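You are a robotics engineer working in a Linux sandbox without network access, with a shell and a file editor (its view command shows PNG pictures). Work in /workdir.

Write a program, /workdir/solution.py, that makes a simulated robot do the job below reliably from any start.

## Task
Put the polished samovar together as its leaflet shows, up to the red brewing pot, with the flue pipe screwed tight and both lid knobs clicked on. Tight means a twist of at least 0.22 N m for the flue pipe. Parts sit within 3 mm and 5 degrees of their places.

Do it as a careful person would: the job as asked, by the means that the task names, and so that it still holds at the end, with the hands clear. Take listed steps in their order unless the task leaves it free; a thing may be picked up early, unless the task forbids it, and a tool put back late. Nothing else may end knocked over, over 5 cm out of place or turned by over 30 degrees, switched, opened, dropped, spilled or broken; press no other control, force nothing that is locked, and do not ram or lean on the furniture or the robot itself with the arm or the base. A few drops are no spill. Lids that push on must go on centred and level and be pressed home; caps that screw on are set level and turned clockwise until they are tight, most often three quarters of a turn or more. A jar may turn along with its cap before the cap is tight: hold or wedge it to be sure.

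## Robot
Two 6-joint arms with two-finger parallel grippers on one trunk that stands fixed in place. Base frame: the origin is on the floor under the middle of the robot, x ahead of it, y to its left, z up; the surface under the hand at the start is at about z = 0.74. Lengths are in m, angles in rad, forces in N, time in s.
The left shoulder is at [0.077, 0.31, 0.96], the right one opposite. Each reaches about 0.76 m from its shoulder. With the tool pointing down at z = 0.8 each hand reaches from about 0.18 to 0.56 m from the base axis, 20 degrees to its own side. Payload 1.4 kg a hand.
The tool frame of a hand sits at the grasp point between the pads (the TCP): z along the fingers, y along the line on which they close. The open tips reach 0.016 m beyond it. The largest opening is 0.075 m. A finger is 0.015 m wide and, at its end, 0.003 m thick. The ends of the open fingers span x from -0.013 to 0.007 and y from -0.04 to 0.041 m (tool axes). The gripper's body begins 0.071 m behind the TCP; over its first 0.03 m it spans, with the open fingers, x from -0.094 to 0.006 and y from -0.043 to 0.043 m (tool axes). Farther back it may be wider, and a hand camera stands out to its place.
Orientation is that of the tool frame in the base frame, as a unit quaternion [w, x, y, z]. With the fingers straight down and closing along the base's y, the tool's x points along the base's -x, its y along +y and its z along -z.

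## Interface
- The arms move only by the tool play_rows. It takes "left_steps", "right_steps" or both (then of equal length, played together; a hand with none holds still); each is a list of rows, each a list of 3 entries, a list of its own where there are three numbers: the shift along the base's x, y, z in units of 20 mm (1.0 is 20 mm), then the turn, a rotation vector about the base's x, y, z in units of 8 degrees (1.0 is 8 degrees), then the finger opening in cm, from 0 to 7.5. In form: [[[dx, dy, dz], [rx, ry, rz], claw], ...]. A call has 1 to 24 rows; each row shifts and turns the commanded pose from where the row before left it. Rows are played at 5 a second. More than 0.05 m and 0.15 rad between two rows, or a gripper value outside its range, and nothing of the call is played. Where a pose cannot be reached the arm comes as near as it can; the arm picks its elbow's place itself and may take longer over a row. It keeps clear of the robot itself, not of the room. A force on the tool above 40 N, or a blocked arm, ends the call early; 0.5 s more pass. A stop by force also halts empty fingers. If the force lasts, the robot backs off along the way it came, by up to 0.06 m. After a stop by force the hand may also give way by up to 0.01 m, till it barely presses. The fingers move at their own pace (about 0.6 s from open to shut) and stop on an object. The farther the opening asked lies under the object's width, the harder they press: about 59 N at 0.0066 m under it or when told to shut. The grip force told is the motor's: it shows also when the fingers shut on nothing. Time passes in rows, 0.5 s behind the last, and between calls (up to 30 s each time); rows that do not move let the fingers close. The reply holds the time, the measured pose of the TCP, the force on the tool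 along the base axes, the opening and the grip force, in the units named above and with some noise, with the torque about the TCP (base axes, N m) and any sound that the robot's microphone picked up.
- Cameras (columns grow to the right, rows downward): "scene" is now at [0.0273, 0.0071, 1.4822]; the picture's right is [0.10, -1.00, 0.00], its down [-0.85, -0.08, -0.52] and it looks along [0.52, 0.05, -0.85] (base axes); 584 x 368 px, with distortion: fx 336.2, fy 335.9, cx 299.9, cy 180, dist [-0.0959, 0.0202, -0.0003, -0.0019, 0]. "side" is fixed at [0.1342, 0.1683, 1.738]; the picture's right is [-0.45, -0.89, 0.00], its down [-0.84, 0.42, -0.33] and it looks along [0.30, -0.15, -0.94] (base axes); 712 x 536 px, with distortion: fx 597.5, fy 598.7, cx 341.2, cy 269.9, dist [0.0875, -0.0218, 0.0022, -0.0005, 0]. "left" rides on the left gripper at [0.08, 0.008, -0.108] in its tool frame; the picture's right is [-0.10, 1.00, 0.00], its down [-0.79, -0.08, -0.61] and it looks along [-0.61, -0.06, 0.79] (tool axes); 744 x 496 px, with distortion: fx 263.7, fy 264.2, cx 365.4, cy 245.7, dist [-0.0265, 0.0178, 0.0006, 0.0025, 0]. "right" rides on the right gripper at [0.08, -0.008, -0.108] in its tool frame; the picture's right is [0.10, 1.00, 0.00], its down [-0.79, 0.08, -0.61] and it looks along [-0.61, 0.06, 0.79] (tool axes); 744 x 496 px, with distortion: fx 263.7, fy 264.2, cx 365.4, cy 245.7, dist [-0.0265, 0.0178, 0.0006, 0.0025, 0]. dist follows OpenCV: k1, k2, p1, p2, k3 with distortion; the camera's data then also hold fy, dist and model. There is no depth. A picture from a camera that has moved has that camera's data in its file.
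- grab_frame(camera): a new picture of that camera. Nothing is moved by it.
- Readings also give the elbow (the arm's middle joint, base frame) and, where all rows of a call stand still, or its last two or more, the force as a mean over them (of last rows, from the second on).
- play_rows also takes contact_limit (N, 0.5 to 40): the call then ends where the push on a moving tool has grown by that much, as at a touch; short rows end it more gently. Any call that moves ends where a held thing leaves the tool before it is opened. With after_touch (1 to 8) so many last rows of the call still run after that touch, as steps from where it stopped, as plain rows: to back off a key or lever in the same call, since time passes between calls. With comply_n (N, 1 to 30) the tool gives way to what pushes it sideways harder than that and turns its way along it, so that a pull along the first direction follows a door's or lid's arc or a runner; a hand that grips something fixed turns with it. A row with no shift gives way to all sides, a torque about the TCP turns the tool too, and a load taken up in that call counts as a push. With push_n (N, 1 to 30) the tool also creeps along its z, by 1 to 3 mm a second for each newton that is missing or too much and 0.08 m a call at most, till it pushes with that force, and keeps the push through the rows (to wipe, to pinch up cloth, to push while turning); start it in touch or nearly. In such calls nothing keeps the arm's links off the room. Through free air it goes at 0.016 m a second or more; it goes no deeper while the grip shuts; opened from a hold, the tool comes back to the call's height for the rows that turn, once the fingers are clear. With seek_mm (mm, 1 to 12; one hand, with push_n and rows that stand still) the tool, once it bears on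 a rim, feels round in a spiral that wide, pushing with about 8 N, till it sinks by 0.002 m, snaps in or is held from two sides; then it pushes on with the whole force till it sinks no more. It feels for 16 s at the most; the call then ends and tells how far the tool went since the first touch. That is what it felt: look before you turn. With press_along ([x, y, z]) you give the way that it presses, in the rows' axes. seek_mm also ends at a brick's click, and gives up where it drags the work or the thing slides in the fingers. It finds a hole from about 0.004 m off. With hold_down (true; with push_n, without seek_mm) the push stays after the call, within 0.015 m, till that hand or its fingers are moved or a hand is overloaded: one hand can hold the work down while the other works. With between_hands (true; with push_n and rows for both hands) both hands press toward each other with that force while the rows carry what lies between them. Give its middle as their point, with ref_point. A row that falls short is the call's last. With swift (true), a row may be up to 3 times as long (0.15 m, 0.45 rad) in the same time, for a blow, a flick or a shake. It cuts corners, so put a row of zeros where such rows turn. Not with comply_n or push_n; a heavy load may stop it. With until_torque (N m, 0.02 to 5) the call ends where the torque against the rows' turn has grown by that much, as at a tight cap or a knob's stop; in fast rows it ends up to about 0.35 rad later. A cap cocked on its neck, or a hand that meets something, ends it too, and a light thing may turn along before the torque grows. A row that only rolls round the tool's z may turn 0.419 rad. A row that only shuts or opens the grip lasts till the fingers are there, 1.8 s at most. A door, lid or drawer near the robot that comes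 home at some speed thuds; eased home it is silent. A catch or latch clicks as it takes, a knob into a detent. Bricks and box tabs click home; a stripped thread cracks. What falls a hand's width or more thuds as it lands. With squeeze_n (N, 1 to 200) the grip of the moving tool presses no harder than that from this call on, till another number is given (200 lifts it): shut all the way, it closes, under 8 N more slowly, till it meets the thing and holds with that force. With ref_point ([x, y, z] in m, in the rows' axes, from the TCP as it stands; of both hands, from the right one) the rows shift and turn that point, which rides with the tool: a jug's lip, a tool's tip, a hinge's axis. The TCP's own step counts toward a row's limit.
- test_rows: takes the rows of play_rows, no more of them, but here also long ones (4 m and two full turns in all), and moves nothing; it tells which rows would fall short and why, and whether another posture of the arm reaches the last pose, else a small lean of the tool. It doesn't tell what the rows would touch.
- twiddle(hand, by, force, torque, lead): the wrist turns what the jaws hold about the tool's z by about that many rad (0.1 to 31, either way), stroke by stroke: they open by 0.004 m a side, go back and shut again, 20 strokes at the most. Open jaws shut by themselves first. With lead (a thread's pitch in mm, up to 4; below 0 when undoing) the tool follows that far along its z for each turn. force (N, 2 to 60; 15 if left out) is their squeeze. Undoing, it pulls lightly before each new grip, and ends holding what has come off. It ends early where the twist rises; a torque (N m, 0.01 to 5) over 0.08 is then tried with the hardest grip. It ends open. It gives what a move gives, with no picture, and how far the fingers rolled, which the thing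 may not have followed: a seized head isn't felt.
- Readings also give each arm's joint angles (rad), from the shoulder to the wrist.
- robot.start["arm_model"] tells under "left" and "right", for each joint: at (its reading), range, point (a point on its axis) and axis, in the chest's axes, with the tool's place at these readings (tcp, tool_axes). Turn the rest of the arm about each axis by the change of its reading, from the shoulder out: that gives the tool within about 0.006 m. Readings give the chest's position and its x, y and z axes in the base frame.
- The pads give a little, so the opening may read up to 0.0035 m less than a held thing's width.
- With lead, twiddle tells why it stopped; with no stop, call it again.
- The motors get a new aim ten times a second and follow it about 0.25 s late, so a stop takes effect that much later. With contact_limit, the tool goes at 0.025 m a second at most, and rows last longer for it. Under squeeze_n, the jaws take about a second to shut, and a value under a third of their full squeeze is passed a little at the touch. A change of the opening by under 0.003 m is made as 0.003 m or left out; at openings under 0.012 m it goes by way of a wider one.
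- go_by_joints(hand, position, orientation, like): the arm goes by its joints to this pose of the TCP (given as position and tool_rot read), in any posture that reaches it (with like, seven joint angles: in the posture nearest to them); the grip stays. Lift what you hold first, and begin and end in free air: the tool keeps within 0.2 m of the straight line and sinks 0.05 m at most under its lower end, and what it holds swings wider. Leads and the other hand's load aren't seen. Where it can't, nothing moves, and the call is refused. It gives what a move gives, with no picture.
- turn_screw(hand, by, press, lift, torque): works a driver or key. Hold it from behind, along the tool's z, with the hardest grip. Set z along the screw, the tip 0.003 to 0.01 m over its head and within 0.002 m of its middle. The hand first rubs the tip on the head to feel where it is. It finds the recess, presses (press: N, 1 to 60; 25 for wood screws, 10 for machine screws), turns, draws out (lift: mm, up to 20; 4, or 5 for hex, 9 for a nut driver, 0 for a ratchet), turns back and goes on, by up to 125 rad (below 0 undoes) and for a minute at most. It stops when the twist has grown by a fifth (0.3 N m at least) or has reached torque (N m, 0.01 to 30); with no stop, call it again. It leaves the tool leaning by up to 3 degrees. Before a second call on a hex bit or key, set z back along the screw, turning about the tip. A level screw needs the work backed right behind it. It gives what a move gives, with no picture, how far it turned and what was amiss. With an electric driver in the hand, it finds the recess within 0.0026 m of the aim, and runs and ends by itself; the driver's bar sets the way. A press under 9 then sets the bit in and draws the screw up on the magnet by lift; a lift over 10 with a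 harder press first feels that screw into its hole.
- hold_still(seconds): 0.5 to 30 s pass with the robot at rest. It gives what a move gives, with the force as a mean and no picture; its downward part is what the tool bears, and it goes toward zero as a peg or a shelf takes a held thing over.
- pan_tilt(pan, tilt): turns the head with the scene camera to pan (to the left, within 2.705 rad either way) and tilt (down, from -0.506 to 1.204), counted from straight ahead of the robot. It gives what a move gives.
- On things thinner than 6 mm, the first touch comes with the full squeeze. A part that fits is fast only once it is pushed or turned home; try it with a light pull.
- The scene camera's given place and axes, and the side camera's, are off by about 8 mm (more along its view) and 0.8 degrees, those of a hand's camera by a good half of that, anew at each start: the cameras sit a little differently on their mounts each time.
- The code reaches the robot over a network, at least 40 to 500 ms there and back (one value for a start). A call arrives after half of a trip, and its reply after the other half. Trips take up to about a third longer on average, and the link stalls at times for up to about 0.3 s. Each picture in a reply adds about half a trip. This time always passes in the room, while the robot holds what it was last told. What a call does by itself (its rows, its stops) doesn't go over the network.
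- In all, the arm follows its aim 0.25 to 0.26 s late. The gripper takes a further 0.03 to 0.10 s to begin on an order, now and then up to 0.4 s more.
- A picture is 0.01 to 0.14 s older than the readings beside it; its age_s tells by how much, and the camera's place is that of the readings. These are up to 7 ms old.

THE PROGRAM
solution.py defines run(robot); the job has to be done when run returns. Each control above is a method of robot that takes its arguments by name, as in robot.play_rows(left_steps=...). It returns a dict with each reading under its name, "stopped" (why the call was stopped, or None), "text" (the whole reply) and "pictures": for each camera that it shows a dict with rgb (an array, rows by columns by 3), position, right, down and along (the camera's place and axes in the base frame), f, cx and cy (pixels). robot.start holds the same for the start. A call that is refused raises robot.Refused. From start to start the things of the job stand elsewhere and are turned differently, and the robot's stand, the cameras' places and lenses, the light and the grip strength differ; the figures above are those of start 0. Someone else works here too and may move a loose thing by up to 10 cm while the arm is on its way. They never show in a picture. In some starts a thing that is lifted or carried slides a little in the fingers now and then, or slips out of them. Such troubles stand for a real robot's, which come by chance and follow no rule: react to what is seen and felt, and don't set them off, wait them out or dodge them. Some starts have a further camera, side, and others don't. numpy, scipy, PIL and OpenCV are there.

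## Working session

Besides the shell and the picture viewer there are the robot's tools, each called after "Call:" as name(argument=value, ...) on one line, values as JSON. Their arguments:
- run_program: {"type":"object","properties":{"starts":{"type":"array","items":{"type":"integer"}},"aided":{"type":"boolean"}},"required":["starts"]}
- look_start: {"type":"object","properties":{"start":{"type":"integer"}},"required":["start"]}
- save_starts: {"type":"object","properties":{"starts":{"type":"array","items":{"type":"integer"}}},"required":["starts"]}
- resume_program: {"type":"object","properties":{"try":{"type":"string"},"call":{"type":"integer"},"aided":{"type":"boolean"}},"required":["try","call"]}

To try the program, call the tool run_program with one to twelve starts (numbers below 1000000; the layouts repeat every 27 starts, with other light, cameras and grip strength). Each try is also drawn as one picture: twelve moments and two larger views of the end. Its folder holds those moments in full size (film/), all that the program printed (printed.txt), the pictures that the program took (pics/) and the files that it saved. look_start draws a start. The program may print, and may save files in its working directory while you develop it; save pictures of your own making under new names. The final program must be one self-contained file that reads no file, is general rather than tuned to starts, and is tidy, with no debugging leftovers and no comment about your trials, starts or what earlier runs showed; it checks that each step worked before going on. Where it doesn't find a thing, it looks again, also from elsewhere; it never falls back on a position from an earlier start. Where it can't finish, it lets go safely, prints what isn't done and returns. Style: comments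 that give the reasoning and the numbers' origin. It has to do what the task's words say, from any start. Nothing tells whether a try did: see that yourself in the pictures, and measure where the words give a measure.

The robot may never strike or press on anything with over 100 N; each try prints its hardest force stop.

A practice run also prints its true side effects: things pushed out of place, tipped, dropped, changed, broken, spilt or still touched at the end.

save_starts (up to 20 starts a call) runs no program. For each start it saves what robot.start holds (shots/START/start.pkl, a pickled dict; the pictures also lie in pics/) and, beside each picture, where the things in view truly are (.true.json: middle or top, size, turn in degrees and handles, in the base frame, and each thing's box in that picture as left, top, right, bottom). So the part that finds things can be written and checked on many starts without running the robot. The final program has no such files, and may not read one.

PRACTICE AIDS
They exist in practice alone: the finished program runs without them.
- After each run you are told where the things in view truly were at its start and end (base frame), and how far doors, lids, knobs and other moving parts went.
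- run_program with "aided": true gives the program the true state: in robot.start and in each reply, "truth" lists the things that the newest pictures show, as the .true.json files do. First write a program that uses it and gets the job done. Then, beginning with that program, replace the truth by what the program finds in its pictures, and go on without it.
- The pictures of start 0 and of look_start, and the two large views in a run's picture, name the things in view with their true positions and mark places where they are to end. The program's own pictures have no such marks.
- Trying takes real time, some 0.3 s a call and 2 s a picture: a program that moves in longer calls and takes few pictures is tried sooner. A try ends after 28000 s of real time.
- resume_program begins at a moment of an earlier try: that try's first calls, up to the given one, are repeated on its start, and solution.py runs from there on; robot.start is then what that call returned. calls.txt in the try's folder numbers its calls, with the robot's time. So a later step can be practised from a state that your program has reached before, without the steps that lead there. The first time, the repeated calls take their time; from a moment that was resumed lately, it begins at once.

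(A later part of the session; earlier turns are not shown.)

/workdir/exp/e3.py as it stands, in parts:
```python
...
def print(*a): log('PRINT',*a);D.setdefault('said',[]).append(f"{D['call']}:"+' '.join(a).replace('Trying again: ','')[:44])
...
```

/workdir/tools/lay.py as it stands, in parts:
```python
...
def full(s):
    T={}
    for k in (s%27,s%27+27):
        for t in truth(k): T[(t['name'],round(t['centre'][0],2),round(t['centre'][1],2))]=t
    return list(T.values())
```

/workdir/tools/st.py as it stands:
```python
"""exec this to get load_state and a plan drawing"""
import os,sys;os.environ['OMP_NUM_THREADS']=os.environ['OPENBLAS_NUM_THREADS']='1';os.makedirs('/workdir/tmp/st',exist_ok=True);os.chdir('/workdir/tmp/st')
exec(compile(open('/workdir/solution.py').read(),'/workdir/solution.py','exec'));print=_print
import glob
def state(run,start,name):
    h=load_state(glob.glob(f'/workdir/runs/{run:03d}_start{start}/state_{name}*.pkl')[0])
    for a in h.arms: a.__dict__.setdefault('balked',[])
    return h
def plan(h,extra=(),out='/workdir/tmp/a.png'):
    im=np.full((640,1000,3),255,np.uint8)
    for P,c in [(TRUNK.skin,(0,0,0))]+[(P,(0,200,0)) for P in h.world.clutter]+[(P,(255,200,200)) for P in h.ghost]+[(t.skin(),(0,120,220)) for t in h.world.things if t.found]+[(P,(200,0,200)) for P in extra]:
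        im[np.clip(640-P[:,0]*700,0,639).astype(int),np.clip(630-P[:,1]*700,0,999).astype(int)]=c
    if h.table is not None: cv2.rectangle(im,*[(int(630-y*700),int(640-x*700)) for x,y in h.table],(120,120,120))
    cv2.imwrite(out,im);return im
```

```bash
cd /workdir && cat src/h_parts.py; cat tools/tb.py
```

```text
# ----------------------------------------------------------------------------
# The parts, and the ways in which each can be held
# ----------------------------------------------------------------------------

TURNS = 24  # directions round a part's axis that are tried
PAD = np.array([-1, 0, 7]) * MM  # the middle of a fingertip's pad, in the tool's frame
TIP_CORNERS = np.array([[6.4, 0, 15.4], [-5, 0, 15.4]]) * MM


def turned(T, steps):
    return T @ pose(rot_z(2 * np.pi * steps / TURNS))


class Grip:
    """A way of holding a part; lengths in mm, angles in degrees. The fingers close along the part's y
    and are tilted about it by `tilt`, camera down. On a part that stands their tips end at `height`.
    On one that lies they cross its axis at `height` and end `past` beyond it. The pads may be `aside` of the
    axis, or stay `short` of it. `sides` are the steps by which the grip may be turned round the part; fingers
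    that come `askew` turn the part as they shut."""

    def __init__(self, tilt, width, opening, height, past=None, aside=0, short=0, sides=range(TURNS), askew=0, cost=0,
                 axes=np.eye(3)):
        rot = rot_y(-tilt * DEG) @ DOWN
        corners = (TIP_CORNERS - PAD) @ rot.T / MM
        pad = ((-np.sign(tilt) * short, aside, height - corners[:, 2].min()) if past is None
               else (np.sign(tilt) * (past - (np.sign(tilt) * corners[:, 0]).max()), aside, height))
        self.tools = [turned(pose(), side) @ pose(axes) @ pose(rot, np.array(pad) * MM - rot @ PAD) for side in sides]
        self.askew = pose(rot_z(askew * DEG))
        self.width, self.opening, self.cost = width * MM, opening * MM, cost + abs(askew) / 12


def grips(*size, tilts=(-30, -15, 0, 12, 24, 34, 41, 47, 52), **options):
    return [Grip(tilt, *size, **options) for tilt in tilts]


ACROSS = (0, TURNS // 2)
NEARLY_ACROSS = [side + step for side in ACROSS for step in range(-3, 4)]
ALONG = [square + tilt for square in (-90, 90) for tilt in (-35, -18, 0, 15, 28, 38, 43, 47)]
PIPE_END = Grip(0, 34, 56, 112)
KNOB_SIDES = grips(18, 30, 3.5)


@dataclasses.dataclass(eq=False)
class Kind:
    name: str
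    shape: Shape
    kg: float = 0
    fold: int = TURNS  # how often it looks the same in a full turn
    grips: list = ()
    rests: tuple = (0,)  # the tilts about its x (degrees) in which it can lie on the table, the usual one first
    mix_ups: list = (pose(),)  # the ways round that are hard to tell apart from afar

    def on_table(self, T, x=0.0, y=0.0):
        """The pose, turned as T, in which it rests on the table with its middle at (x, y)."""
        middle, lowest = apply(T, self.shape.centre), apply(T, self.shape.skin)[:, 2].min()
        return shifted(T, [x - middle[0], y - middle[1], TABLE_Z - lowest])

    def at_rest(self, T):
        """The pose nearest to T in which it rests on the table."""
        tilt = min(self.rests, key=lambda rest: abs(rest * DEG - angle_between(T[:3, 2], EZ)))
        axis = rot_z(bearing(T[:, 2])) @ rot_y(tilt * DEG) @ EZ
        return self.on_table(pose(swing(T[:3, 2], axis) @ T[:3, :3]), *apply(T, self.shape.centre)[:2])

    def ways_to_lie(self, rest):
        """Poses on the table, turned by steps that move its far end by about 15 mm."""
        T = self.on_table(pose(rot_x(rest * DEG)))
        if rest % 180 == 0 and self.fold == TURNS or self in (FOOT, LID):  # their pads and pins hardly show
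            return [T]
        span = 2.4 if self is LEAFLET else 2 * np.pi / (1 if rest else self.fold)
        reach = length(apply(T, self.shape.skin)[:, :2]).max()
        return [pose(rot_z(yaw)) @ T for yaw in np.linspace(-span / 2, span / 2, int(span * reach / 0.018) + 4, False)]

    def alike(self, T):
        """The poses that cannot be told from T."""
        ends = (T, T @ pose(rot_x(np.pi))) if self is HANDLE else (T,)
        return [turned(end, steps) for end in ends for steps in range(0, TURNS, TURNS // self.fold)]


def spins(span, step):
    return [pose(rot_z(angle * DEG)) for angle in np.arange(0, span, step)]


FOOT = Kind("foot", foot_shape(), 1.0, 6, grips(9.4, 35, 50), mix_ups=spins(60, 7.5))  # by its stud
RING = Kind("vent ring", ring_shape(), 0.04, TURNS, grips(54, 75, 5))
URN = Kind("urn", urn_shape(), 0.38, 1, [  # by its wall, away from the brackets
    grip for aside in (-58, 58) for grip in grips(4.5, 30, 90, tilts=(0, 15, 30), aside=aside, sides=NEARLY_ACROSS)],
    mix_ups=spins(360, 180))
PIPE = Kind("flue pipe", pipe_shape(), 0.13, TURNS, grips(34, 48, 112, past=7, tilts=(45, 58, 70, 82)) + [
    grip for height in (24, 68, 112) for grip in grips(34, 44, height, past=6, tilts=ALONG, cost=abs(height - 68) / 80)],
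    (90, 0, 180), [pose(), pose(rot_x(np.pi), 136 * MM * EZ)])
HANDLE = Kind("handle", handle_shape(), 0.01, TURNS, [  # by its middle, or by the ends of its pins
    *grips(17, 26, 0, past=6, tilts=ALONG),
    *(Grip(0, 54, 66, -6.5, axes=rot_x(way * np.pi / 2), cost=1.5) for way in (-1, 1))], (90,))
KEY = Kind("tap key", key_shape(), 0.02, 2, [  # by the faces of its bow, or by its edges
    *(grip for askew in (0, -15, 15, -30, 30) for grip in grips(4.5, 34, 28, sides=ACROSS, askew=askew)),
    *grips(31.4, 48, 27, sides=(6, 18), cost=1), *grips(31.4, 48, 27, sides=(5, 7, 17, 19), cost=3)],
    mix_ups=spins(180, 20))
LID = Kind("lid", lid_shape(), 0.13, 2, grips(44, 58, 18), mix_ups=spins(180, 7.5))  # by its collar
KNOB = Kind("lid knob", knob_shape(), 0.005, TURNS, KNOB_SIDES + [  # it is nearly a ball, so the hand may lean sideways
    Grip(tilt, 18, 28, 7, aside=11 * np.sin(lean * DEG), short=5, axes=rot_x(lean * DEG), cost=2)
    for tilt in (-32, -26) for lean in (-22, -15, 15, 22)])
CROWN = Kind("crown", crown_shape(), 0.05, TURNS, grips(60, 75, 12))
POT = Kind("brewing pot", pot_shape(), 0.1, 1, grips(72, 75, 18, sides=NEARLY_ACROSS), mix_ups=spins(360, 180))
CAP = Kind("brewing pot lid", cap_shape(), 0.02, TURNS, [  # by its knob
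    *grips(15, 34, 16), Grip(55, 15, 30, 18, short=3, cost=1)])
HOLDER = Kind("polishing holder", holder_shape(), 0, 1, grips(39.5, 56, 11, sides=range(0, TURNS, 6)))  # is only slid
LEAFLET = Kind("leaflet", leaflet_shape(), fold=1)


class Thing(Body):
    def __init__(self, world, kind):
        super().__init__(world, None, pose(), np.zeros(6), kind.shape)
        world.things.append(self)
        self.kind = kind
        self.found = False
        self.first_place = None
        self.strayed = False  # it has been lost, and may lie in any way
        self.examined = False  # from close by, since it was last found
        self.seat = None  # where it has been put in

    def __str__(self):
        return "the " + self.kind.name

    def set_found(self, found):
        self.examined, self.seat = False, None
        self.strayed |= not found
        for thing in self.group():
            thing.found = found

    def middle(self):
        return apply(self.pose(), self.shape.centre)

    def skin(self):
        return apply(self.pose(), self.shape.skin)

    def group(self):
        """Itself and all that it carries, the largest first."""
        return sorted((thing for thing in self.world.things if thing.rides_on(self)), key=lambda t: -t.shape.radius)


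exec(open('/workdir/tools/st.py').read())
exec(open('/workdir/tools/snap.py').read().split('def picdata')[1].join(['def picdata','']).split('\ndef ')[0])
def scenes():
    for run in (21,25):
        for d in sorted(glob.glob(f'/workdir/runs/{run:03d}_*')):
            s=int(d.split('start')[1]);h=state(run,s,'0surv');p=Picture(picdata(sorted(glob.glob(d+'/pics/*scene.png'))[1]),h.eyes.head_camera)
            yield s,h,p
```

```bash
cd /workdir && cat src/i_space.py && cat tools/st.py && cat tools/fake.py
```

```text
# ----------------------------------------------------------------------------
# Keeping clear of things, and finding a way between them
# ----------------------------------------------------------------------------

REACH_SLACK = 0.07  # rad kept from the joints' ends, for friction, load and corrections
WAY_CLEARANCE = 20 * MM  # a moving hand trails its command by 10 mm and more
TIGHTEST = 2.6 * MM  # skins that cross have points nearer than this


@functools.cache
def hand_balls(opening):
    """Points on a hand, and a margin for each that grows with its distance from the tips."""
    points = np.vstack([PALM.skin, CAMERA_STALK.skin]
                       + [shape.skin + sign * opening / 2 * EY for sign, shape in FINGERS.items()])
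    points = np.vstack([thinned(points[(low < points[:, 2]) & (points[:, 2] <= high)], cell * MM)
                        for low, high, cell in ((-0.008, 1, 4), (-0.04, -0.008, 9), (-1, -0.04, 17))])
    return np.column_stack([points, np.minimum(0.07 * (0.0154 - points[:, 2]), 6 * MM)])


@functools.cache
def limb_balls():
    return [(joint, np.column_stack([np.linspace(a, b, int(length(np.subtract(b, a)) / 25) + 2)]) * MM, r * MM)
            for joint, a, b, r in LIMBS if joint > 1]


class Space:
    """What one arm has to keep clear of, as a cloud of points."""

    def __init__(self, arm, but=(), also=(), other_arm=True):
        self.arm = arm
        clouds = [apply(arm.world.trunk.pose(), TRUNK.skin), *also]
        clouds += [thing.skin() for thing in arm.world.things if thing.found and thing not in but and thing is not arm.held]
        for other in arm.world.arms:
            if other_arm and other is not arm:
                clouds += [apply(T, shape.skin) for shape, T in other.shapes()]
        self.tree = cKDTree(np.vstack(clouds + arm.world.clutter), balanced_tree=False, compact_nodes=False)

    def gaps(self, q, opening, within, load=None):
        """Clearance of each point of the arm, and of the thing `load` in its hand, up to `within`."""
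        frames, hand = self.arm.frames_at(q), hand_balls(round(opening, 3))
        groups = [(apply(frames[-1], hand[:, :3]), hand[:, 3])]
        groups += [(apply(frames[joint], points), radius) for joint, points, radius in limb_balls()]
        if load:
            groups.append((apply(frames[-1] @ load.local, load.shape.coarse_skin), 0))
        gaps = [np.minimum(self.tree.query(points, distance_upper_bound=within + np.max(margin))[0],
                           points[:, 2] - TABLE_Z + 1 * MM) - margin for points, margin in groups]
        return np.minimum(np.concatenate(gaps), within)

    def gap(self, q):
        arm = self.arm
        return self.gaps(q, arm.width if arm.held else arm.opening, 40 * MM, arm.held).min()

    def detours(self, ends):
        """Postures to try on the way: first some above its two ends, then ever wilder mixes of those."""
        arm, known = self.arm, list(ends)
        # Higher up, the hand may have to draw back, or to lean back about what it holds.
        for up, (back, lean), q in itertools.product((0.04, 0.1, 0.18), ((0, 0), (0.07, 0), (0.03, 0.45)), ends):
            T, (out, across, _) = arm.frames_at(q)[-1], rot_z(q[0]).T
            pivot = pose(at=(T @ arm.held.local if arm.held else T)[:3, 3])
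            above = arm.posture(shifted(pivot, up * EZ - back * out) @ pose(rot_of(-lean * across)) @ inverse(pivot) @ T)
            if slack(above) > REACH_SLACK:
                known.append(above)
                yield above
        dice = np.random.default_rng(0)
        for wildness in np.linspace(0.1, 0.5, 400):
            one, other = dice.choice(known, 2)
            q = dice.normal(one + (other - one) * dice.random(6).round(), wildness)
            if slack(q := np.clip(q, JOINT_LOW + REACH_SLACK, JOINT_HIGH - REACH_SLACK)) > REACH_SLACK / 2:
                yield q

    def way_to(self, goal):
        """Postures that lead the arm to `goal`, if any. A tree of clear legs grows from each end till they meet."""
        ends = [self.arm.q, goal]
        # The ends lie near things, so less room is asked for there.
        at_ends = np.array([min(gap, 0.6 * gap) - 1.5 * MM for gap in map(self.gap, ends)])

        def toward(start, end):
            """The last clear posture on the straight way from `start` to `end`."""
            whole, done, last = sweep(end - start), 0, start
            while done < whole:
                q = start + (end - start) * done / whole
                need = min(clearance, *(at_ends + 0.08 * sweep(ends - q)))
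                if (spare := self.gap(q) - need) < 0:
                    return last
                done, last = done + spare + max(need, 6 * MM), q
            return end

        def nearest(tree, q):
            return min(tree, key=lambda way: sweep(way[-1] - q))

        for clearance in (WAY_CLEARANCE, WAY_CLEARANCE / 3):
            trees = [[end] for end in ends[:1]], [[end] for end in ends[1:]]
            for aim, k in itertools.product([goal, *self.detours(ends)], (0, 1)):
                branch = nearest(trees[k], aim)
                if sweep((q := toward(branch[-1], aim)) - branch[-1]) < 10 * MM and q is not goal:
                    continue
                trees[k].append(branch := branch + [q])
                other = nearest(trees[1 - k], q)
                if toward(q, other[-1]) is other[-1]:
                    rest, way = (branch + other[::-1])[::1 - 2 * k], []
                    while len(rest) > 1:  # leaves out the corners that can be cut
                        rest = rest[next(i for i in range(len(rest) - 1, 0, -1)
                                         if i == 1 or toward(rest[0], rest[i]) is rest[i]):]
                        way.append(rest[0])
                    return way


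def sweep(change):
    """About how far (m) the farthest point of an arm moves when its joints change by so much."""
    return length(change * [0.55, 0.55, 0.4, 0.3, 0.22, 0.16])


# ----------------------------------------------------------------------------
# Choosing the hand and the grip for a move
# ----------------------------------------------------------------------------

HOVER = 40 * MM  # from this far above a hand takes its first look


def way_in(tool):
    """The fingers come from as nearly above as they can without sweeping sideways."""
    return unit(EZ - tool[2, 1] * tool[:3, 1])


def workable(tool):
    """The fingers point downward, and close along a line that is not too steep."""
    return tool[2, 2] < 0 and abs(tool[2, 1]) < 0.55


def effort(space, tool, opening, rise):
    """How awkward it is to work with the tool at this pose, and to rise from it."""
    low = space.arm.posture(tool)
    if slack(low) < REACH_SLACK:
        return np.inf
    high = space.arm.posture(shifted(tool, rise * way_in(tool)))
    if slack(high) < REACH_SLACK:
        return np.inf
    gaps = space.gaps(low, opening, 20 * MM)
    for q in (high, (low + high) / 2):
        if gaps.min() > TIGHTEST:
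            gaps = np.minimum(gaps, space.gaps(q, opening, 20 * MM))
    if gaps.min() <= TIGHTEST:
        return np.inf
    # The robot may refuse to go within 10 mm of its trunk, and it judges that by the motors' readings.
    by_trunk = TRUNK.distance(apply(forward(space.arm.side, low), PALM.coarse_skin), 20 * MM).min()
    # A nearly straight elbow magnifies the motors' jitter; a leaning hand sees less well and
    # meets the part askew.
    return (np.square(1 - gaps / (20 * MM)).sum() / 25 + 3 * ramp(min(low[2], high[2]), 1.3, 0.6) ** 2
            + ramp(min(slack(low), slack(high)), 0.4, REACH_SLACK) + 0.1 * low[5] ** 2
            + 2 * (1 + tool[2, 2]) + 6 * abs(tool[2, 1]) + 12 * ramp(by_trunk, 20 * MM, 0)
            + sum(2 * (length(change_between(T, tool) / spread(80, 25)) < 1) for T in space.arm.balked))


@dataclasses.dataclass
class Move:
    cost: float = np.inf
    arm: Arm = None
    grip: Grip = None
    tool: np.ndarray = None  # in the thing's frame
    goal: np.ndarray = None

    def __bool__(self):
        return self.arm is not None


class Planner:
    """Weighs the ways of moving one thing."""

    def __init__(self, thing, grips=None, but=(), also=()):
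        self.thing, self.grips = thing, grips or thing.kind.grips
        self.spaces = {arm: Space(arm, [thing, *but], also, other_arm=False) for arm in thing.world.arms}
        self.efforts = {}

    def effort(self, arm, tool, opening, rise):
        key = arm, (tool + 1e-7).round(4).tobytes(), opening, rise
        if key not in self.efforts:
            self.efforts[key] = effort(self.spaces[arm], tool, opening, rise)
        return self.efforts[key]

    def picks(self, start=None):
        """The ways of picking the thing up from the pose `start`, or from where it is, best first."""
        if start is None:
            start, arm = self.thing.pose(), self.thing.parent
            if arm in self.spaces:
                return [Move(0, arm, arm.grip, inverse(self.thing.local))]
        picks = [Move(grip.cost + self.effort(arm, T, grip.opening, HOVER), arm, grip, tool)
                 for grip in self.grips for tool, T in zip(grip.tools, start @ grip.askew @ grip.tools)
                 if workable(T) for arm in self.spaces]
        return sorted((pick for pick in picks if pick.cost < np.inf), key=lambda pick: pick.cost)

    def pick_cost(self, start=None):
        return min((pick.cost for pick in self.picks(start)), default=np.inf)

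    def best(self, picks, goals, rise=HOVER):
        """The easiest move that begins with one of `picks` and ends at one of the poses `goals`."""
        best = Move()
        for pick, goal in itertools.product(picks, goals):
            if pick.cost > best.cost - 0.05:
                break
            if workable(T := goal @ pick.tool):
                cost = pick.cost + self.effort(pick.arm, T, pick.grip.opening, rise)
                if cost < best.cost:
                    best = dataclasses.replace(pick, cost=cost, goal=goal)
        return best


# ----------------------------------------------------------------------------
# Choosing where a hand's camera looks from
# ----------------------------------------------------------------------------

STANCES = [(abs(lean - 10) / 120 + (roll / 130) ** 2, rot_y(-lean * DEG) @ DOWN @ rot_z(roll * DEG))
           for lean in (-15, 10, 35, 60) for roll in range(-100, 101, 25)]


def viewpoint(arms, thing, T, slant, unlike=(), blocking=(), lowest=0):
    """The arm and the tool's pose that best show `thing` at T: from `slant` rad off its axis, and from another
    side than the cameras at the places `unlike`. The arm keeps off the placed shapes `blocking` and above `lowest`."""
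    middle, options = apply(T, thing.shape.centre), []
    costs, rots = map(np.array, zip(*STANCES))
    for azimuth, elevation in itertools.product(range(0, 360, 18), (24, 36, 50, 66)):
        way = rot_z(azimuth * DEG) @ rot_y(-elevation * DEG) @ EX
        cost = (((np.arccos(abs(way @ T[:3, 2])) - slant) / (22 * DEG)) ** 2
                + sum(4 * max(way @ unit(place - middle), 0) ** 2 for place in unlike))
        for arm, distance in itertools.product(arms, (0.19, 0.24, 0.3, 0.37)):
            eye = middle + (distance + 0.4 * thing.shape.radius) * way
            facing = rot_z(bearing(eye - shoulder(arm.side))) @ rots
            right, down, ahead = (-way @ facing @ arm.mount[:3, :3]).T
            # The lower part of the picture shows the hand itself.
            for k in np.flatnonzero((np.abs(right) < 0.9 * ahead) & (np.abs(down + 0.2 * ahead) < 0.42 * ahead)):
                options.append((cost + distance / 0.1 + costs[k], arm, facing[k], eye))

    marks = apply(T, thing.shape.coarse_skin[::len(thing.shape.coarse_skin) // 50 + 1])
    placed = [(other.shape, other.pose()) for other in thing.world.things if other.found and other is not thing]
    placed += [(TRUNK, thing.world.trunk.pose()), *blocking]
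    clouds = [apply(at, shape.skin) for shape, at in [(thing.shape, T), *blocking]]
    spaces = {arm: Space(arm, also=clouds, other_arm=False) for arm in arms}
    best = np.inf, None, None
    for cost, arm, rot, eye in sorted(options, key=lambda option: option[0]):
        if cost > best[0] - 0.3:
            break
        q = arm.posture(tool := pose(rot, eye - rot @ arm.mount[:3, 3]))
        if slack(q) > REACH_SLACK and tool[2, 3] > lowest and spaces[arm].gaps(q, arm.opening, 36 * MM).min() > 35 * MM:
            hidden = cast(eye, unit(marks - eye), placed + arm.shapes(q, stalk=False))[0] < length(marks - eye) - 3 * MM
            seen = apply(inverse(tool @ arm.mount), marks)
            cut_off = (np.abs(seen[:, :2]) > seen[:, 2:] * [1.25, 0.83]).any()  # a little inside the picture's edges
            cost += 5 * hidden.mean() + 3 * cut_off + ramp(q[2], 1.1, 0.6)
            best = min(best, (cost, arm, tool), key=lambda option: option[0])
    return best[1:]


"""exec this to get load_state and a plan drawing"""
import os,sys;os.environ['OMP_NUM_THREADS']=os.environ['OPENBLAS_NUM_THREADS']='1';os.makedirs('/workdir/tmp/st',exist_ok=True);os.chdir('/workdir/tmp/st')
exec(compile(open('/workdir/solution.py').read(),'/workdir/solution.py','exec'));print=_print
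import glob
def state(run,start,name):
    h=load_state(glob.glob(f'/workdir/runs/{run:03d}_start{start}/state_{name}*.pkl')[0])
    for a in h.arms: a.__dict__.setdefault('balked',[])
    return h
def plan(h,extra=(),out='/workdir/tmp/a.png'):
    im=np.full((640,1000,3),255,np.uint8)
    for P,c in [(TRUNK.skin,(0,0,0))]+[(P,(0,200,0)) for P in h.world.clutter]+[(P,(255,200,200)) for P in h.ghost]+[(t.skin(),(0,120,220)) for t in h.world.things if t.found]+[(P,(200,0,200)) for P in extra]:
        im[np.clip(640-P[:,0]*700,0,639).astype(int),np.clip(630-P[:,1]*700,0,999).astype(int)]=c
    if h.table is not None: cv2.rectangle(im,*[(int(630-y*700),int(640-x*700)) for x,y in h.table],(120,120,120))
    cv2.imwrite(out,im);return im
"""Kinematic dry run with perfect eyes: python tools/fake.py "starts" """
import sys,os,pickle;os.environ['OMP_NUM_THREADS']=os.environ['OPENBLAS_NUM_THREADS']='1';sys.path.insert(0,'/workdir/tools');import lay
os.makedirs('/workdir/tmp/fake',exist_ok=True);os.chdir('/workdir/tmp/fake')
exec(compile(open('/workdir/solution.py').read(),'/workdir/solution.py','exec'))
class Fake:
    class Refused(Exception): pass
    def __init__(s,n):
        s.start=pickle.load(open(f'/workdir/shots/{n}/start.pkl','rb'));s.truth=lay.full(n);s.r={k:v for k,v in s.start.items() if k!='pictures'};s.T={};s.t=0
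        for h in SIDES:
            w,x,y,z=s.r[h+'_tool_rot'];s.T[h]=pose(Rotation.from_quat([x,y,z,w]).as_matrix(),s.r[h+'_position'])
    def pan_tilt(s,**k): return s.play_rows()
    hold_still=pan_tilt
    def grab_frame(s,camera): return dict(pictures={camera:s.start['pictures'][camera]})
    def play_rows(s,**k):
        for h in SIDES:
            for sh,ro,c in k.get(h+'_steps',[]):
                assert length(sh)*.02<.05 and length(ro)*8*DEG<.15,(sh,ro)
                s.T[h]=pose(rot_of(np.array(ro)*8*DEG)@s.T[h][:3,:3],s.T[h][:3,3]+np.array(sh)*.02);s.r[h+'_grip_width']=max(c/100,D.get('w',0));s.t+=.2
            x,y,z,w=Rotation.from_matrix(s.T[h][:3,:3]).as_quat();s.r[h+'_tool_rot']=[w,x,y,z];s.r[h+'_position']=s.T[h][:3,3];s.r[h+'_moment']=[0,0,.6 if D['call']>D.get('sc',0)+25 else .07]
        s.t+=1;return dict(s.r,t=s.t,stopped=None,text='')
Arm.FRICTION=np.zeros(6);Arm.STIFFNESS=Arm.STIFFNESS*1e6;Arm.BACKLASH=0
World._fit=lambda *a:(.7,50)
def picture(s,arm=None):
    p=type('P',(),{})();p.camera=arm.camera if arm else s.head_camera;return p
World.in_plain_view=lambda *a:False
Eyes.picture=picture;Eyes.tell_turn=lambda *a:9
class Search:
    def __init__(s,w,p): s.w=w;s.picture=p
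    def clutter(s): return []
    def find(s,t):
        w=s.w;truth=D['robot'].r.truth;name={v:k for k,v in KIND.items()}.get(nm(t));hs=[u for u in truth if u['name']=='samovar handle']
        c=[u for u in truth if u['name']==name and not any(o.found and o.kind is t.kind and length(o.middle()-u['centre'])<.01 for o in w.things)]
        if t.kind is HOLDER and not c: c=[dict(min(hs,key=lambda u:np.dot(u['centre'],rot_z(u['yaw']*DEG)[:,0])),name='polishing holder',tilt=0,foot_top_z=[.74])]
        if t.kind is LEAFLET:
            lf=[u for u in truth if u['name']=='samovar leaflet'];c,yaw=(lf[0]['centre'],lf[0]['yaw']) if lf else ([max(u['centre'][0] for u in truth if u['name'] in KIND and u['centre'][1]>-.1)+.16,.13],-90)
            T=pose(rot_z((yaw+90)*DEG),[*c[:2],.74])@pose(at=[-.096,0,0])
        else: T=D.pop('fallen') if t.strayed else true_pose(c[0])
        w.reset(t,None,T,spread(1,1));t.set_found(True)
hook(Hands,'grasp',before=lambda s,t,m:D.update(w=m.grip.width));hook(Hands,'screw_tight',before=lambda *a:D.update(sc=D['call']))
def dry(n):
    D.update(moves=[],said=[],call=0);t0=time.process_time()
    try: _run(Spy(Fake(n)))
    except Exception:
        import traceback;_print(traceback.format_exc()[-700:])
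    _print(n,'cpu %.0f sim %.0f'%(time.process_time()-t0,D['t']),' '.join(D['moves']),sorted({s.split(':',1)[1] for s in D['said']}),flush=True)
if __name__=='__main__':
    for n in eval(sys.argv[1]): dry(n)
```

```bash
cd /workdir && cat src/g_motion.py; cat exp/e3.py
```

```text
# ----------------------------------------------------------------------------
# Moving an arm
# ----------------------------------------------------------------------------

class Setback(Exception):
    """A step has not worked; it may be tried again."""


class Arm(Linkage):
    # The joints are springs (N m / rad), and friction holds them this far (rad) behind their command.
    STIFFNESS = np.array([80, 80, 80, 10, 10, 10])
    FRICTION = np.array([0.007, 0.015, 0.008, 0.005, 0.005, 0.005])

    def __init__(self, robot, world, side):
        super().__init__(world, side, robot.start)
        world.arms.append(self)
        self.robot, self.reply = robot, robot.start
        self.command, self.sent = self.q, forward(side, self.q)
        self.lag = np.array([self.FRICTION, -self.FRICTION])  # as learnt, for each way of turning
        self.opening = 75 * MM
        self.held = self.grip = None
        self.balked = []  # the tool's poses at setbacks

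    def mirrored(self, posture):
        """A posture of the left arm, as this arm takes it."""
        return posture * [SIDES[self.side], 1, 1, 1, SIDES[self.side], SIDES[self.side]]

    def take_in(self, reply):
        self.reply = reply
        self.world.heard += str(reply.get("heard") or "")
        for arm in self.world.arms:
            arm.read(reply)

    def send(self, postures, **options):
        """Commands these postures, one a row."""
        for first in range(0, len(postures), 24):
            rows = []
            for self.command in postures[first:first + 24]:
                # The robot rounds each row, so they are rounded here and the rest is carried on.
                T = forward(self.side, self.command)
                shift = (T - self.sent)[:3, 3].round(4)
                turn = vector_of(T[:3, :3] @ self.sent[:3, :3].T).round(3)
                self.sent = pose(rot_of(turn) @ self.sent[:3, :3], self.sent[:3, 3] + shift)
                rows.append([(shift / 0.02).tolist(), (turn / (8 * DEG)).tolist(),
                             float(np.clip(100 * self.opening, 0, 7.5))])
            self.take_in(self.robot.play_rows(**{self.side + "_steps": rows}, **options))
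            if self.reply["stopped"] or "short by" in self.reply["text"]:
                why = self.reply["stopped"] or f"the {self.side} hand falls short"
                self.resume()
                raise Setback(why)
            if self.has_dropped():
                raise Setback(f"{self.held} has slipped out")

    def has_dropped(self):
        return self.held and self.width < self.grip.width / 3

    def resume(self):
        """Rows are relative, so after a stop the command is made a known pose again."""
        self.command = self.q + self.yield_to(self.q)
        self.sent = forward(self.side, self.command)
        x, y, z, w = Rotation.from_matrix(self.sent[:3, :3]).as_quat().tolist()
        try:
            self.take_in(self.robot.go_by_joints(
                hand=self.side, position=self.sent[:3, 3].tolist(), orientation=[w, x, y, z],
                like=self.reply[self.side + "_joint angles"]))
        except self.robot.Refused:
            pass  # the stop has left the command near the tool, and the lag that is learnt takes up the rest

    def yield_to(self, q, push=0.0):
        """How far the joints give way under the load, and when it is pressed down with `push` N."""
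        frames = self.frames_at(q)
        up, wrench = frames[-1][2, :3], np.zeros(6)
        if self.held:
            for force, spot in ((9.81 * self.load, self.held.shape.centre), (-push, np.zeros(3))):
                wrench += force * np.r_[up, np.cross(apply(self.held.local, spot), up)]
        return jacobian(frames).T @ wrench / self.STIFFNESS

    def follow(self, postures, pace, push=0.0, learn=False, **options):
        """Goes through the postures at `pace` m a row, leading each joint by its friction."""
        way = np.vstack([self.q, postures])
        turning = np.clip(np.diff(way, axis=0) / 1.5e-3, -1, 1)
        aims = [q + self.yield_to(q, push) + self.lag[0] * (1 + t) / 2 + self.lag[1] * (1 - t) / 2
                for q, t in zip(way[1:], turning)]
        aims = np.clip(aims, JOINT_LOW - [0, 0, 0.1, 0, 0, 0], JOINT_HIGH)
        self.send(paced(self.side, np.vstack([self.command, aims]), pace), **options)
        if learn:
            self.lag += 0.5 * np.clip(way[-1] - self.q, -0.015, 0.015) * [turning[-1] == 1, turning[-1] == -1]
            self.lag = np.clip(self.lag, -0.04, 0.04)

    def line(self, A, B):
        """Postures along the straight way of the tool from A to B."""
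        shift, turn = (B - A)[:3, 3], vector_of(B[:3, :3] @ A[:3, :3].T)
        shares = np.linspace(0, 1, int(max(length(shift) / 0.015, length(turn) / 0.1)) + 2)[1:]
        return [self.posture(pose(rot_of(s * turn) @ A[:3, :3], A[:3, 3] + s * shift)) for s in shares]

    def glide(self, T, pace=8 * MM, **options):
        """Moves the tool straight to T."""
        postures = self.line(self.pose(), T)
        if slack(postures[-1]) < -0.03:
            raise Setback("the hand cannot reach there")
        self.follow(postures, pace, **options)

    def settle(self, T, within):
        """Moves the tool straight to T in free air, and again till it is there, asking a little less each time."""
        spot = self.held.local[:, 3] if self.held else [0, 0, 0, 1]
        for tolerance in within + np.array([0, 0, 0.2, 0.5, 0.8, 1.1, 1.5, 2]) * MM:
            self.glide(T, learn=True)
            if length((T - self.pose()) @ spot * [1, 1, 0.35, 0]) < tolerance:
                return
        raise Setback(f"the {self.side} hand does not get to its place")

    def set_opening(self, opening, step=75 * MM):
        """Moves the fingers, by `step` at a time."""
        for self.opening in np.linspace(self.opening, opening, int(abs(opening - self.opening) / step) + 2)[1:]:
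            self.send([self.command])

    def bear_down(self, push):
        """Rests the held thing where it is, and presses on it with `push` N."""
        self.follow([self.q], 5 * MM, push=9.81 * self.load + push)


def refined(postures, step):
    return np.vstack([postures[:1]] + [np.linspace(a, b, int(np.abs(b - a).max() / step) + 2)[1:]
                                       for a, b in zip(postures, postures[1:])])


def paced(side, postures, pace):
    """One posture a row, along straight lines in joint space."""
    fine = refined(postures, 0.04)
    tools = [forward(side, q) for q in fine]
    steps = np.array([change_between(A, B) for A, B in zip(tools, tools[1:])])
    rows = np.r_[0, np.maximum(length(steps[:, :3]) / pace, length(steps[:, 3:]) / 0.105).cumsum()]
    # Start and stop gently; the fastest row is then 1.3 times the mean, still under 0.15 rad.
    share = np.linspace(0, 1, int(rows[-1]) + 2)[1:]
    marks = rows[-1] * (share - 0.3 * np.sin(2 * np.pi * share) / (2 * np.pi))
    return np.column_stack([np.interp(marks, rows, joint) for joint in fine.T])


RESUME=None
LAST=99
def log_move(s,t,m): log('MOVE',nm(t),m.arm.side,'cost %.1f'%m.cost,'tilt %.0f'%(angle_between(m.tool[:3,2],-EZ)/DEG),'w %.0f'%(m.grip.width*1e3),'from',t.middle()[:2]*1e3,'to',m.goal[:3,3]*1e3);D.setdefault('moves',[]).append(f'{nm(t)}:{m.arm.side[0]}{m.cost:.0f}')
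hook(Hands,'pick',before=log_move);hook(Hands,'grasp',before=lambda s,t,m:t.kind is HOLDER and log_move(s,t,m))
hook(Search,'room_heading',lambda r,s,a:log('HEADING %.1f leaflet %.1f'%(r/DEG,a/DEG)));hook(Survey,'find_all',lambda r,h,*a:log('TRUNK',change_between(pose(),h.world.trunk.pose())/U))
hook(Arm,'bear_down',lambda r,a,p:log('  bear',p,'z %.1f'%(a.held.pose()[2,3]*1e3),a.reply[a.side+'_force']))
hook(Job,'nearest_fit',lambda T,h,t,seat:log('SITS',nm(t),change_between(T,t.pose())/U))
_vp=viewpoint
def viewpoint(arms,thing,T,slant,unlike=(),*a,**k):
    t0=time.process_time();arm,tool=_vp(arms,thing,T,slant,unlike,*a,**k);m=apply(T,thing.shape.centre)
    if arm: v=(tool@arm.mount)[:3,3]-m;log('VIEW',nm(thing),arm.side,'d %.2f el %.0f'%(length(v),90-angle_between(v,EZ)/DEG),'apart',[round(angle_between(v,p-m)/DEG) for p in unlike],'cpu %.1f'%(time.process_time()-t0))
    else: log('VIEW',nm(thing),'NONE cpu %.1f'%(time.process_time()-t0))
    return arm,tool
def print(*a): log('PRINT',*a);D.setdefault('said',[]).append(f"{D['call']}:"+' '.join(a).replace('Trying again: ','')[:44])
def verdict(robot):
    robot.grab_frame(camera='scene');T={}
    for u in D['truth']: T.setdefault(KIND.get(u['name']),[]).append(u)
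    if 'urn' not in T: return ''
    u=T['urn'][0];R=rot_z(u['yaw']*DEG);o=np.array(T['foot'][0]['centre']);o[2]=0;out='';worst=0
    for k,at,fold in[('ring',(0,0,782),0),('urn',(0,-28.7,843),1),('pipe',(0,0,866),0),('key',(0,-86,841),2),('handle',(81,0,877),0),('handle',(-81,0,877),0),('lid',(0,0,906),2),('knob',(44,0,916),0),('knob',(-44,0,916),0),('crown',(0,0,933),0),('pot',(0,0,970),1),('cap',(0,0,1006),0),('foot',(0,0,776),6)]:
        e,v=min(((R.T@(v['centre']-o)*1e3-at,v) for v in T[k]),key=lambda x:length(x[0]));a=wrap(v['yaw']-u['yaw'],360/fold) if fold else 0
        log('END',k,e,'yaw %.0f tilt'%a,v['tilt']);worst=max(worst,length(e))
        if length(e)>2.5 or abs(a)>3.5 or v['tilt']>3 and k!='handle': out+=f' {k}:{length(e):.1f}mm,{a:.0f}d,t{v["tilt"]}'
    return 'OK %.1f'%worst if not out else 'CHECK'+out[:150]
_persist=Job.persist
def persist(h,seat=None):
    i=SEATS.index(seat)+1 if seat else 0
    if i>LAST or i<D.get('first',0): return
    save_state(h,f'{i}{SHORT[id(seat.kind.shape)] if seat else "foot"}');_persist(h,seat)
Job.persist=persist
hook(Job,'place_foot',before=lambda h:h.site is None and save_state(h,'0surveyed'))
_run=run
def run(robot):
    robot=Spy(robot)
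    try:
        if RESUME:
            import re;h=load_state(RESUME);Job.__init__=lambda s,r:s.__dict__.update(h.__dict__);D['first']=int(re.search(r'state_(\d+)',RESUME)[1])
            for a in h.arms: a.reply=robot.start
        _run(robot);v=verdict(robot);log('VERDICT',v,D.get('said'));_print(v,'cpu %.0f'%time.process_time(),D.get('said',[])[:6])
    except Exception:
        import traceback;log(traceback.format_exc());_print(traceback.format_exc()[-500:])
```

```bash
cd /workdir && export OMP_NUM_THREADS=1 && grep -n "def sampled" -A8 src/e_picture.py && grep -n "self.looks\|self.plain" src/e_picture.py && grep -n "class World" -A16 src/f_world.py && python - <<'E'
import sys;sys.path.insert(0,'tools');import lay,numpy as np
for n in range(27):
    T=lay.full(n)
    ours=[u for u in T if any(k in u['name'] for k in('samovar','flue','vent','tap key','lid knob','crown','brewing','holder'))]
    oth=[u for u in T if u not in ours]
    if n==0: print([u['name'] for u in ours])
    ym=max(u['centre'][1] for u in ours);yl=min(u['centre'][1] for u in ours)
    print(n,'%.2f %.2f'%(yl,ym),[(u['name'][:14],round(u['centre'][0],2),round(u['centre'][1],2)) for u in sorted(oth,key=lambda u:u['centre'][1])[:2]])
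E
```

```text
86:def sampled(image, pixels):
87-    """Interpolated values of an image at an (n, m, 2) array of pixels."""
88-    return cv2.remap(image, pixels.astype(np.float32), None, cv2.INTER_LINEAR,
89-                     borderMode=cv2.BORDER_REPLICATE)
90-
91-
92-class Patch:
93-    """The pixels that the first `count` of the `placed` shapes should cover, and a band round them
94-    that should look different."""
32:        self.plain = np.dstack([grey, g - b, r - g])
33:        self.looks = np.dstack([np.log(grey + 0.03), (g - b) / (grey + 0.1), (r - g) / (grey + 0.1)])
51:            off = np.square(cv2.transform(self.looks, np.column_stack([np.diag(1 / sigma), -mean / sigma])))
58:        images[BLACK] = np.max([images[BLACK], images[HAND], images[STEEL] * ramp(self.looks[..., 0], -0.4, -0.8)], 0)
124:class World:
125-    def __init__(self):
126-        self.cov = np.zeros((0, 0))
127-        self.bodies, self.arms, self.things = [], [], []
128-        self.clutter = []  # clouds of points that stand for things outside the job
129-        self.heard = ""
130-        self.heading = 0.0  # of the table, which may stand askew to the robot
131-        self.trunk = Body(self, None, pose(), spread((8, 8, 1), (0.1, 0.1, 0.7)), TRUNK)
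132-
133-    def enrol(self, body, doubt):
134-        known = len(self.cov)
135-        self.cov = np.pad(self.cov, (0, len(doubt)))
136-        self.cov[known:, known:] = np.diag(np.square(doubt))
137-        self.bodies.append(body)
138-        return slice(known, len(self.cov))
139-
140-    def correct(self, step):
['brewing pot lid', 'flue pipe', 'lid knob', 'lid knob', 'red brewing pot', 'samovar crown', 'samovar foot', 'samovar handle', 'samovar handle', 'samovar lid', 'samovar urn', 'tap key', 'vent ring', 'polishing holder']
0 -0.24 0.33 [('paddle beater', 0.6, 0.6), ('gear cover', 0.47, 0.67)]
1 -0.39 0.30 []
2 -0.26 0.34 []
3 -0.12 0.43 []
4 -0.32 0.28 []
5 -0.29 0.32 []
6 -0.18 0.54 [('gear cover', 0.47, 0.77), ('large gear', 0.36, 0.81)]
7 -0.23 0.39 [('paddle beater', 0.56, 0.65), ('gear cover', 0.42, 0.72)]
8 -0.32 0.35 [('paddle beater', 0.56, 0.55), ('gear cover', 0.42, 0.62)]
9 -0.33 0.38 []
10 -0.16 0.46 []
11 -0.17 0.43 []
12 -0.35 0.27 []
13 -0.38 0.30 []
14 -0.16 0.40 []
15 -0.19 0.48 []
16 -0.25 0.48 []
17 -0.19 0.48 []
18 -0.19 0.43 []
19 -0.25 0.34 []
20 -0.23 0.46 []
21 -0.39 0.20 []
22 -0.29 0.34 []
23 -0.25 0.38 []
24 -0.27 0.37 []
25 -0.16 0.35 []
26 -0.36 0.23 []
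```

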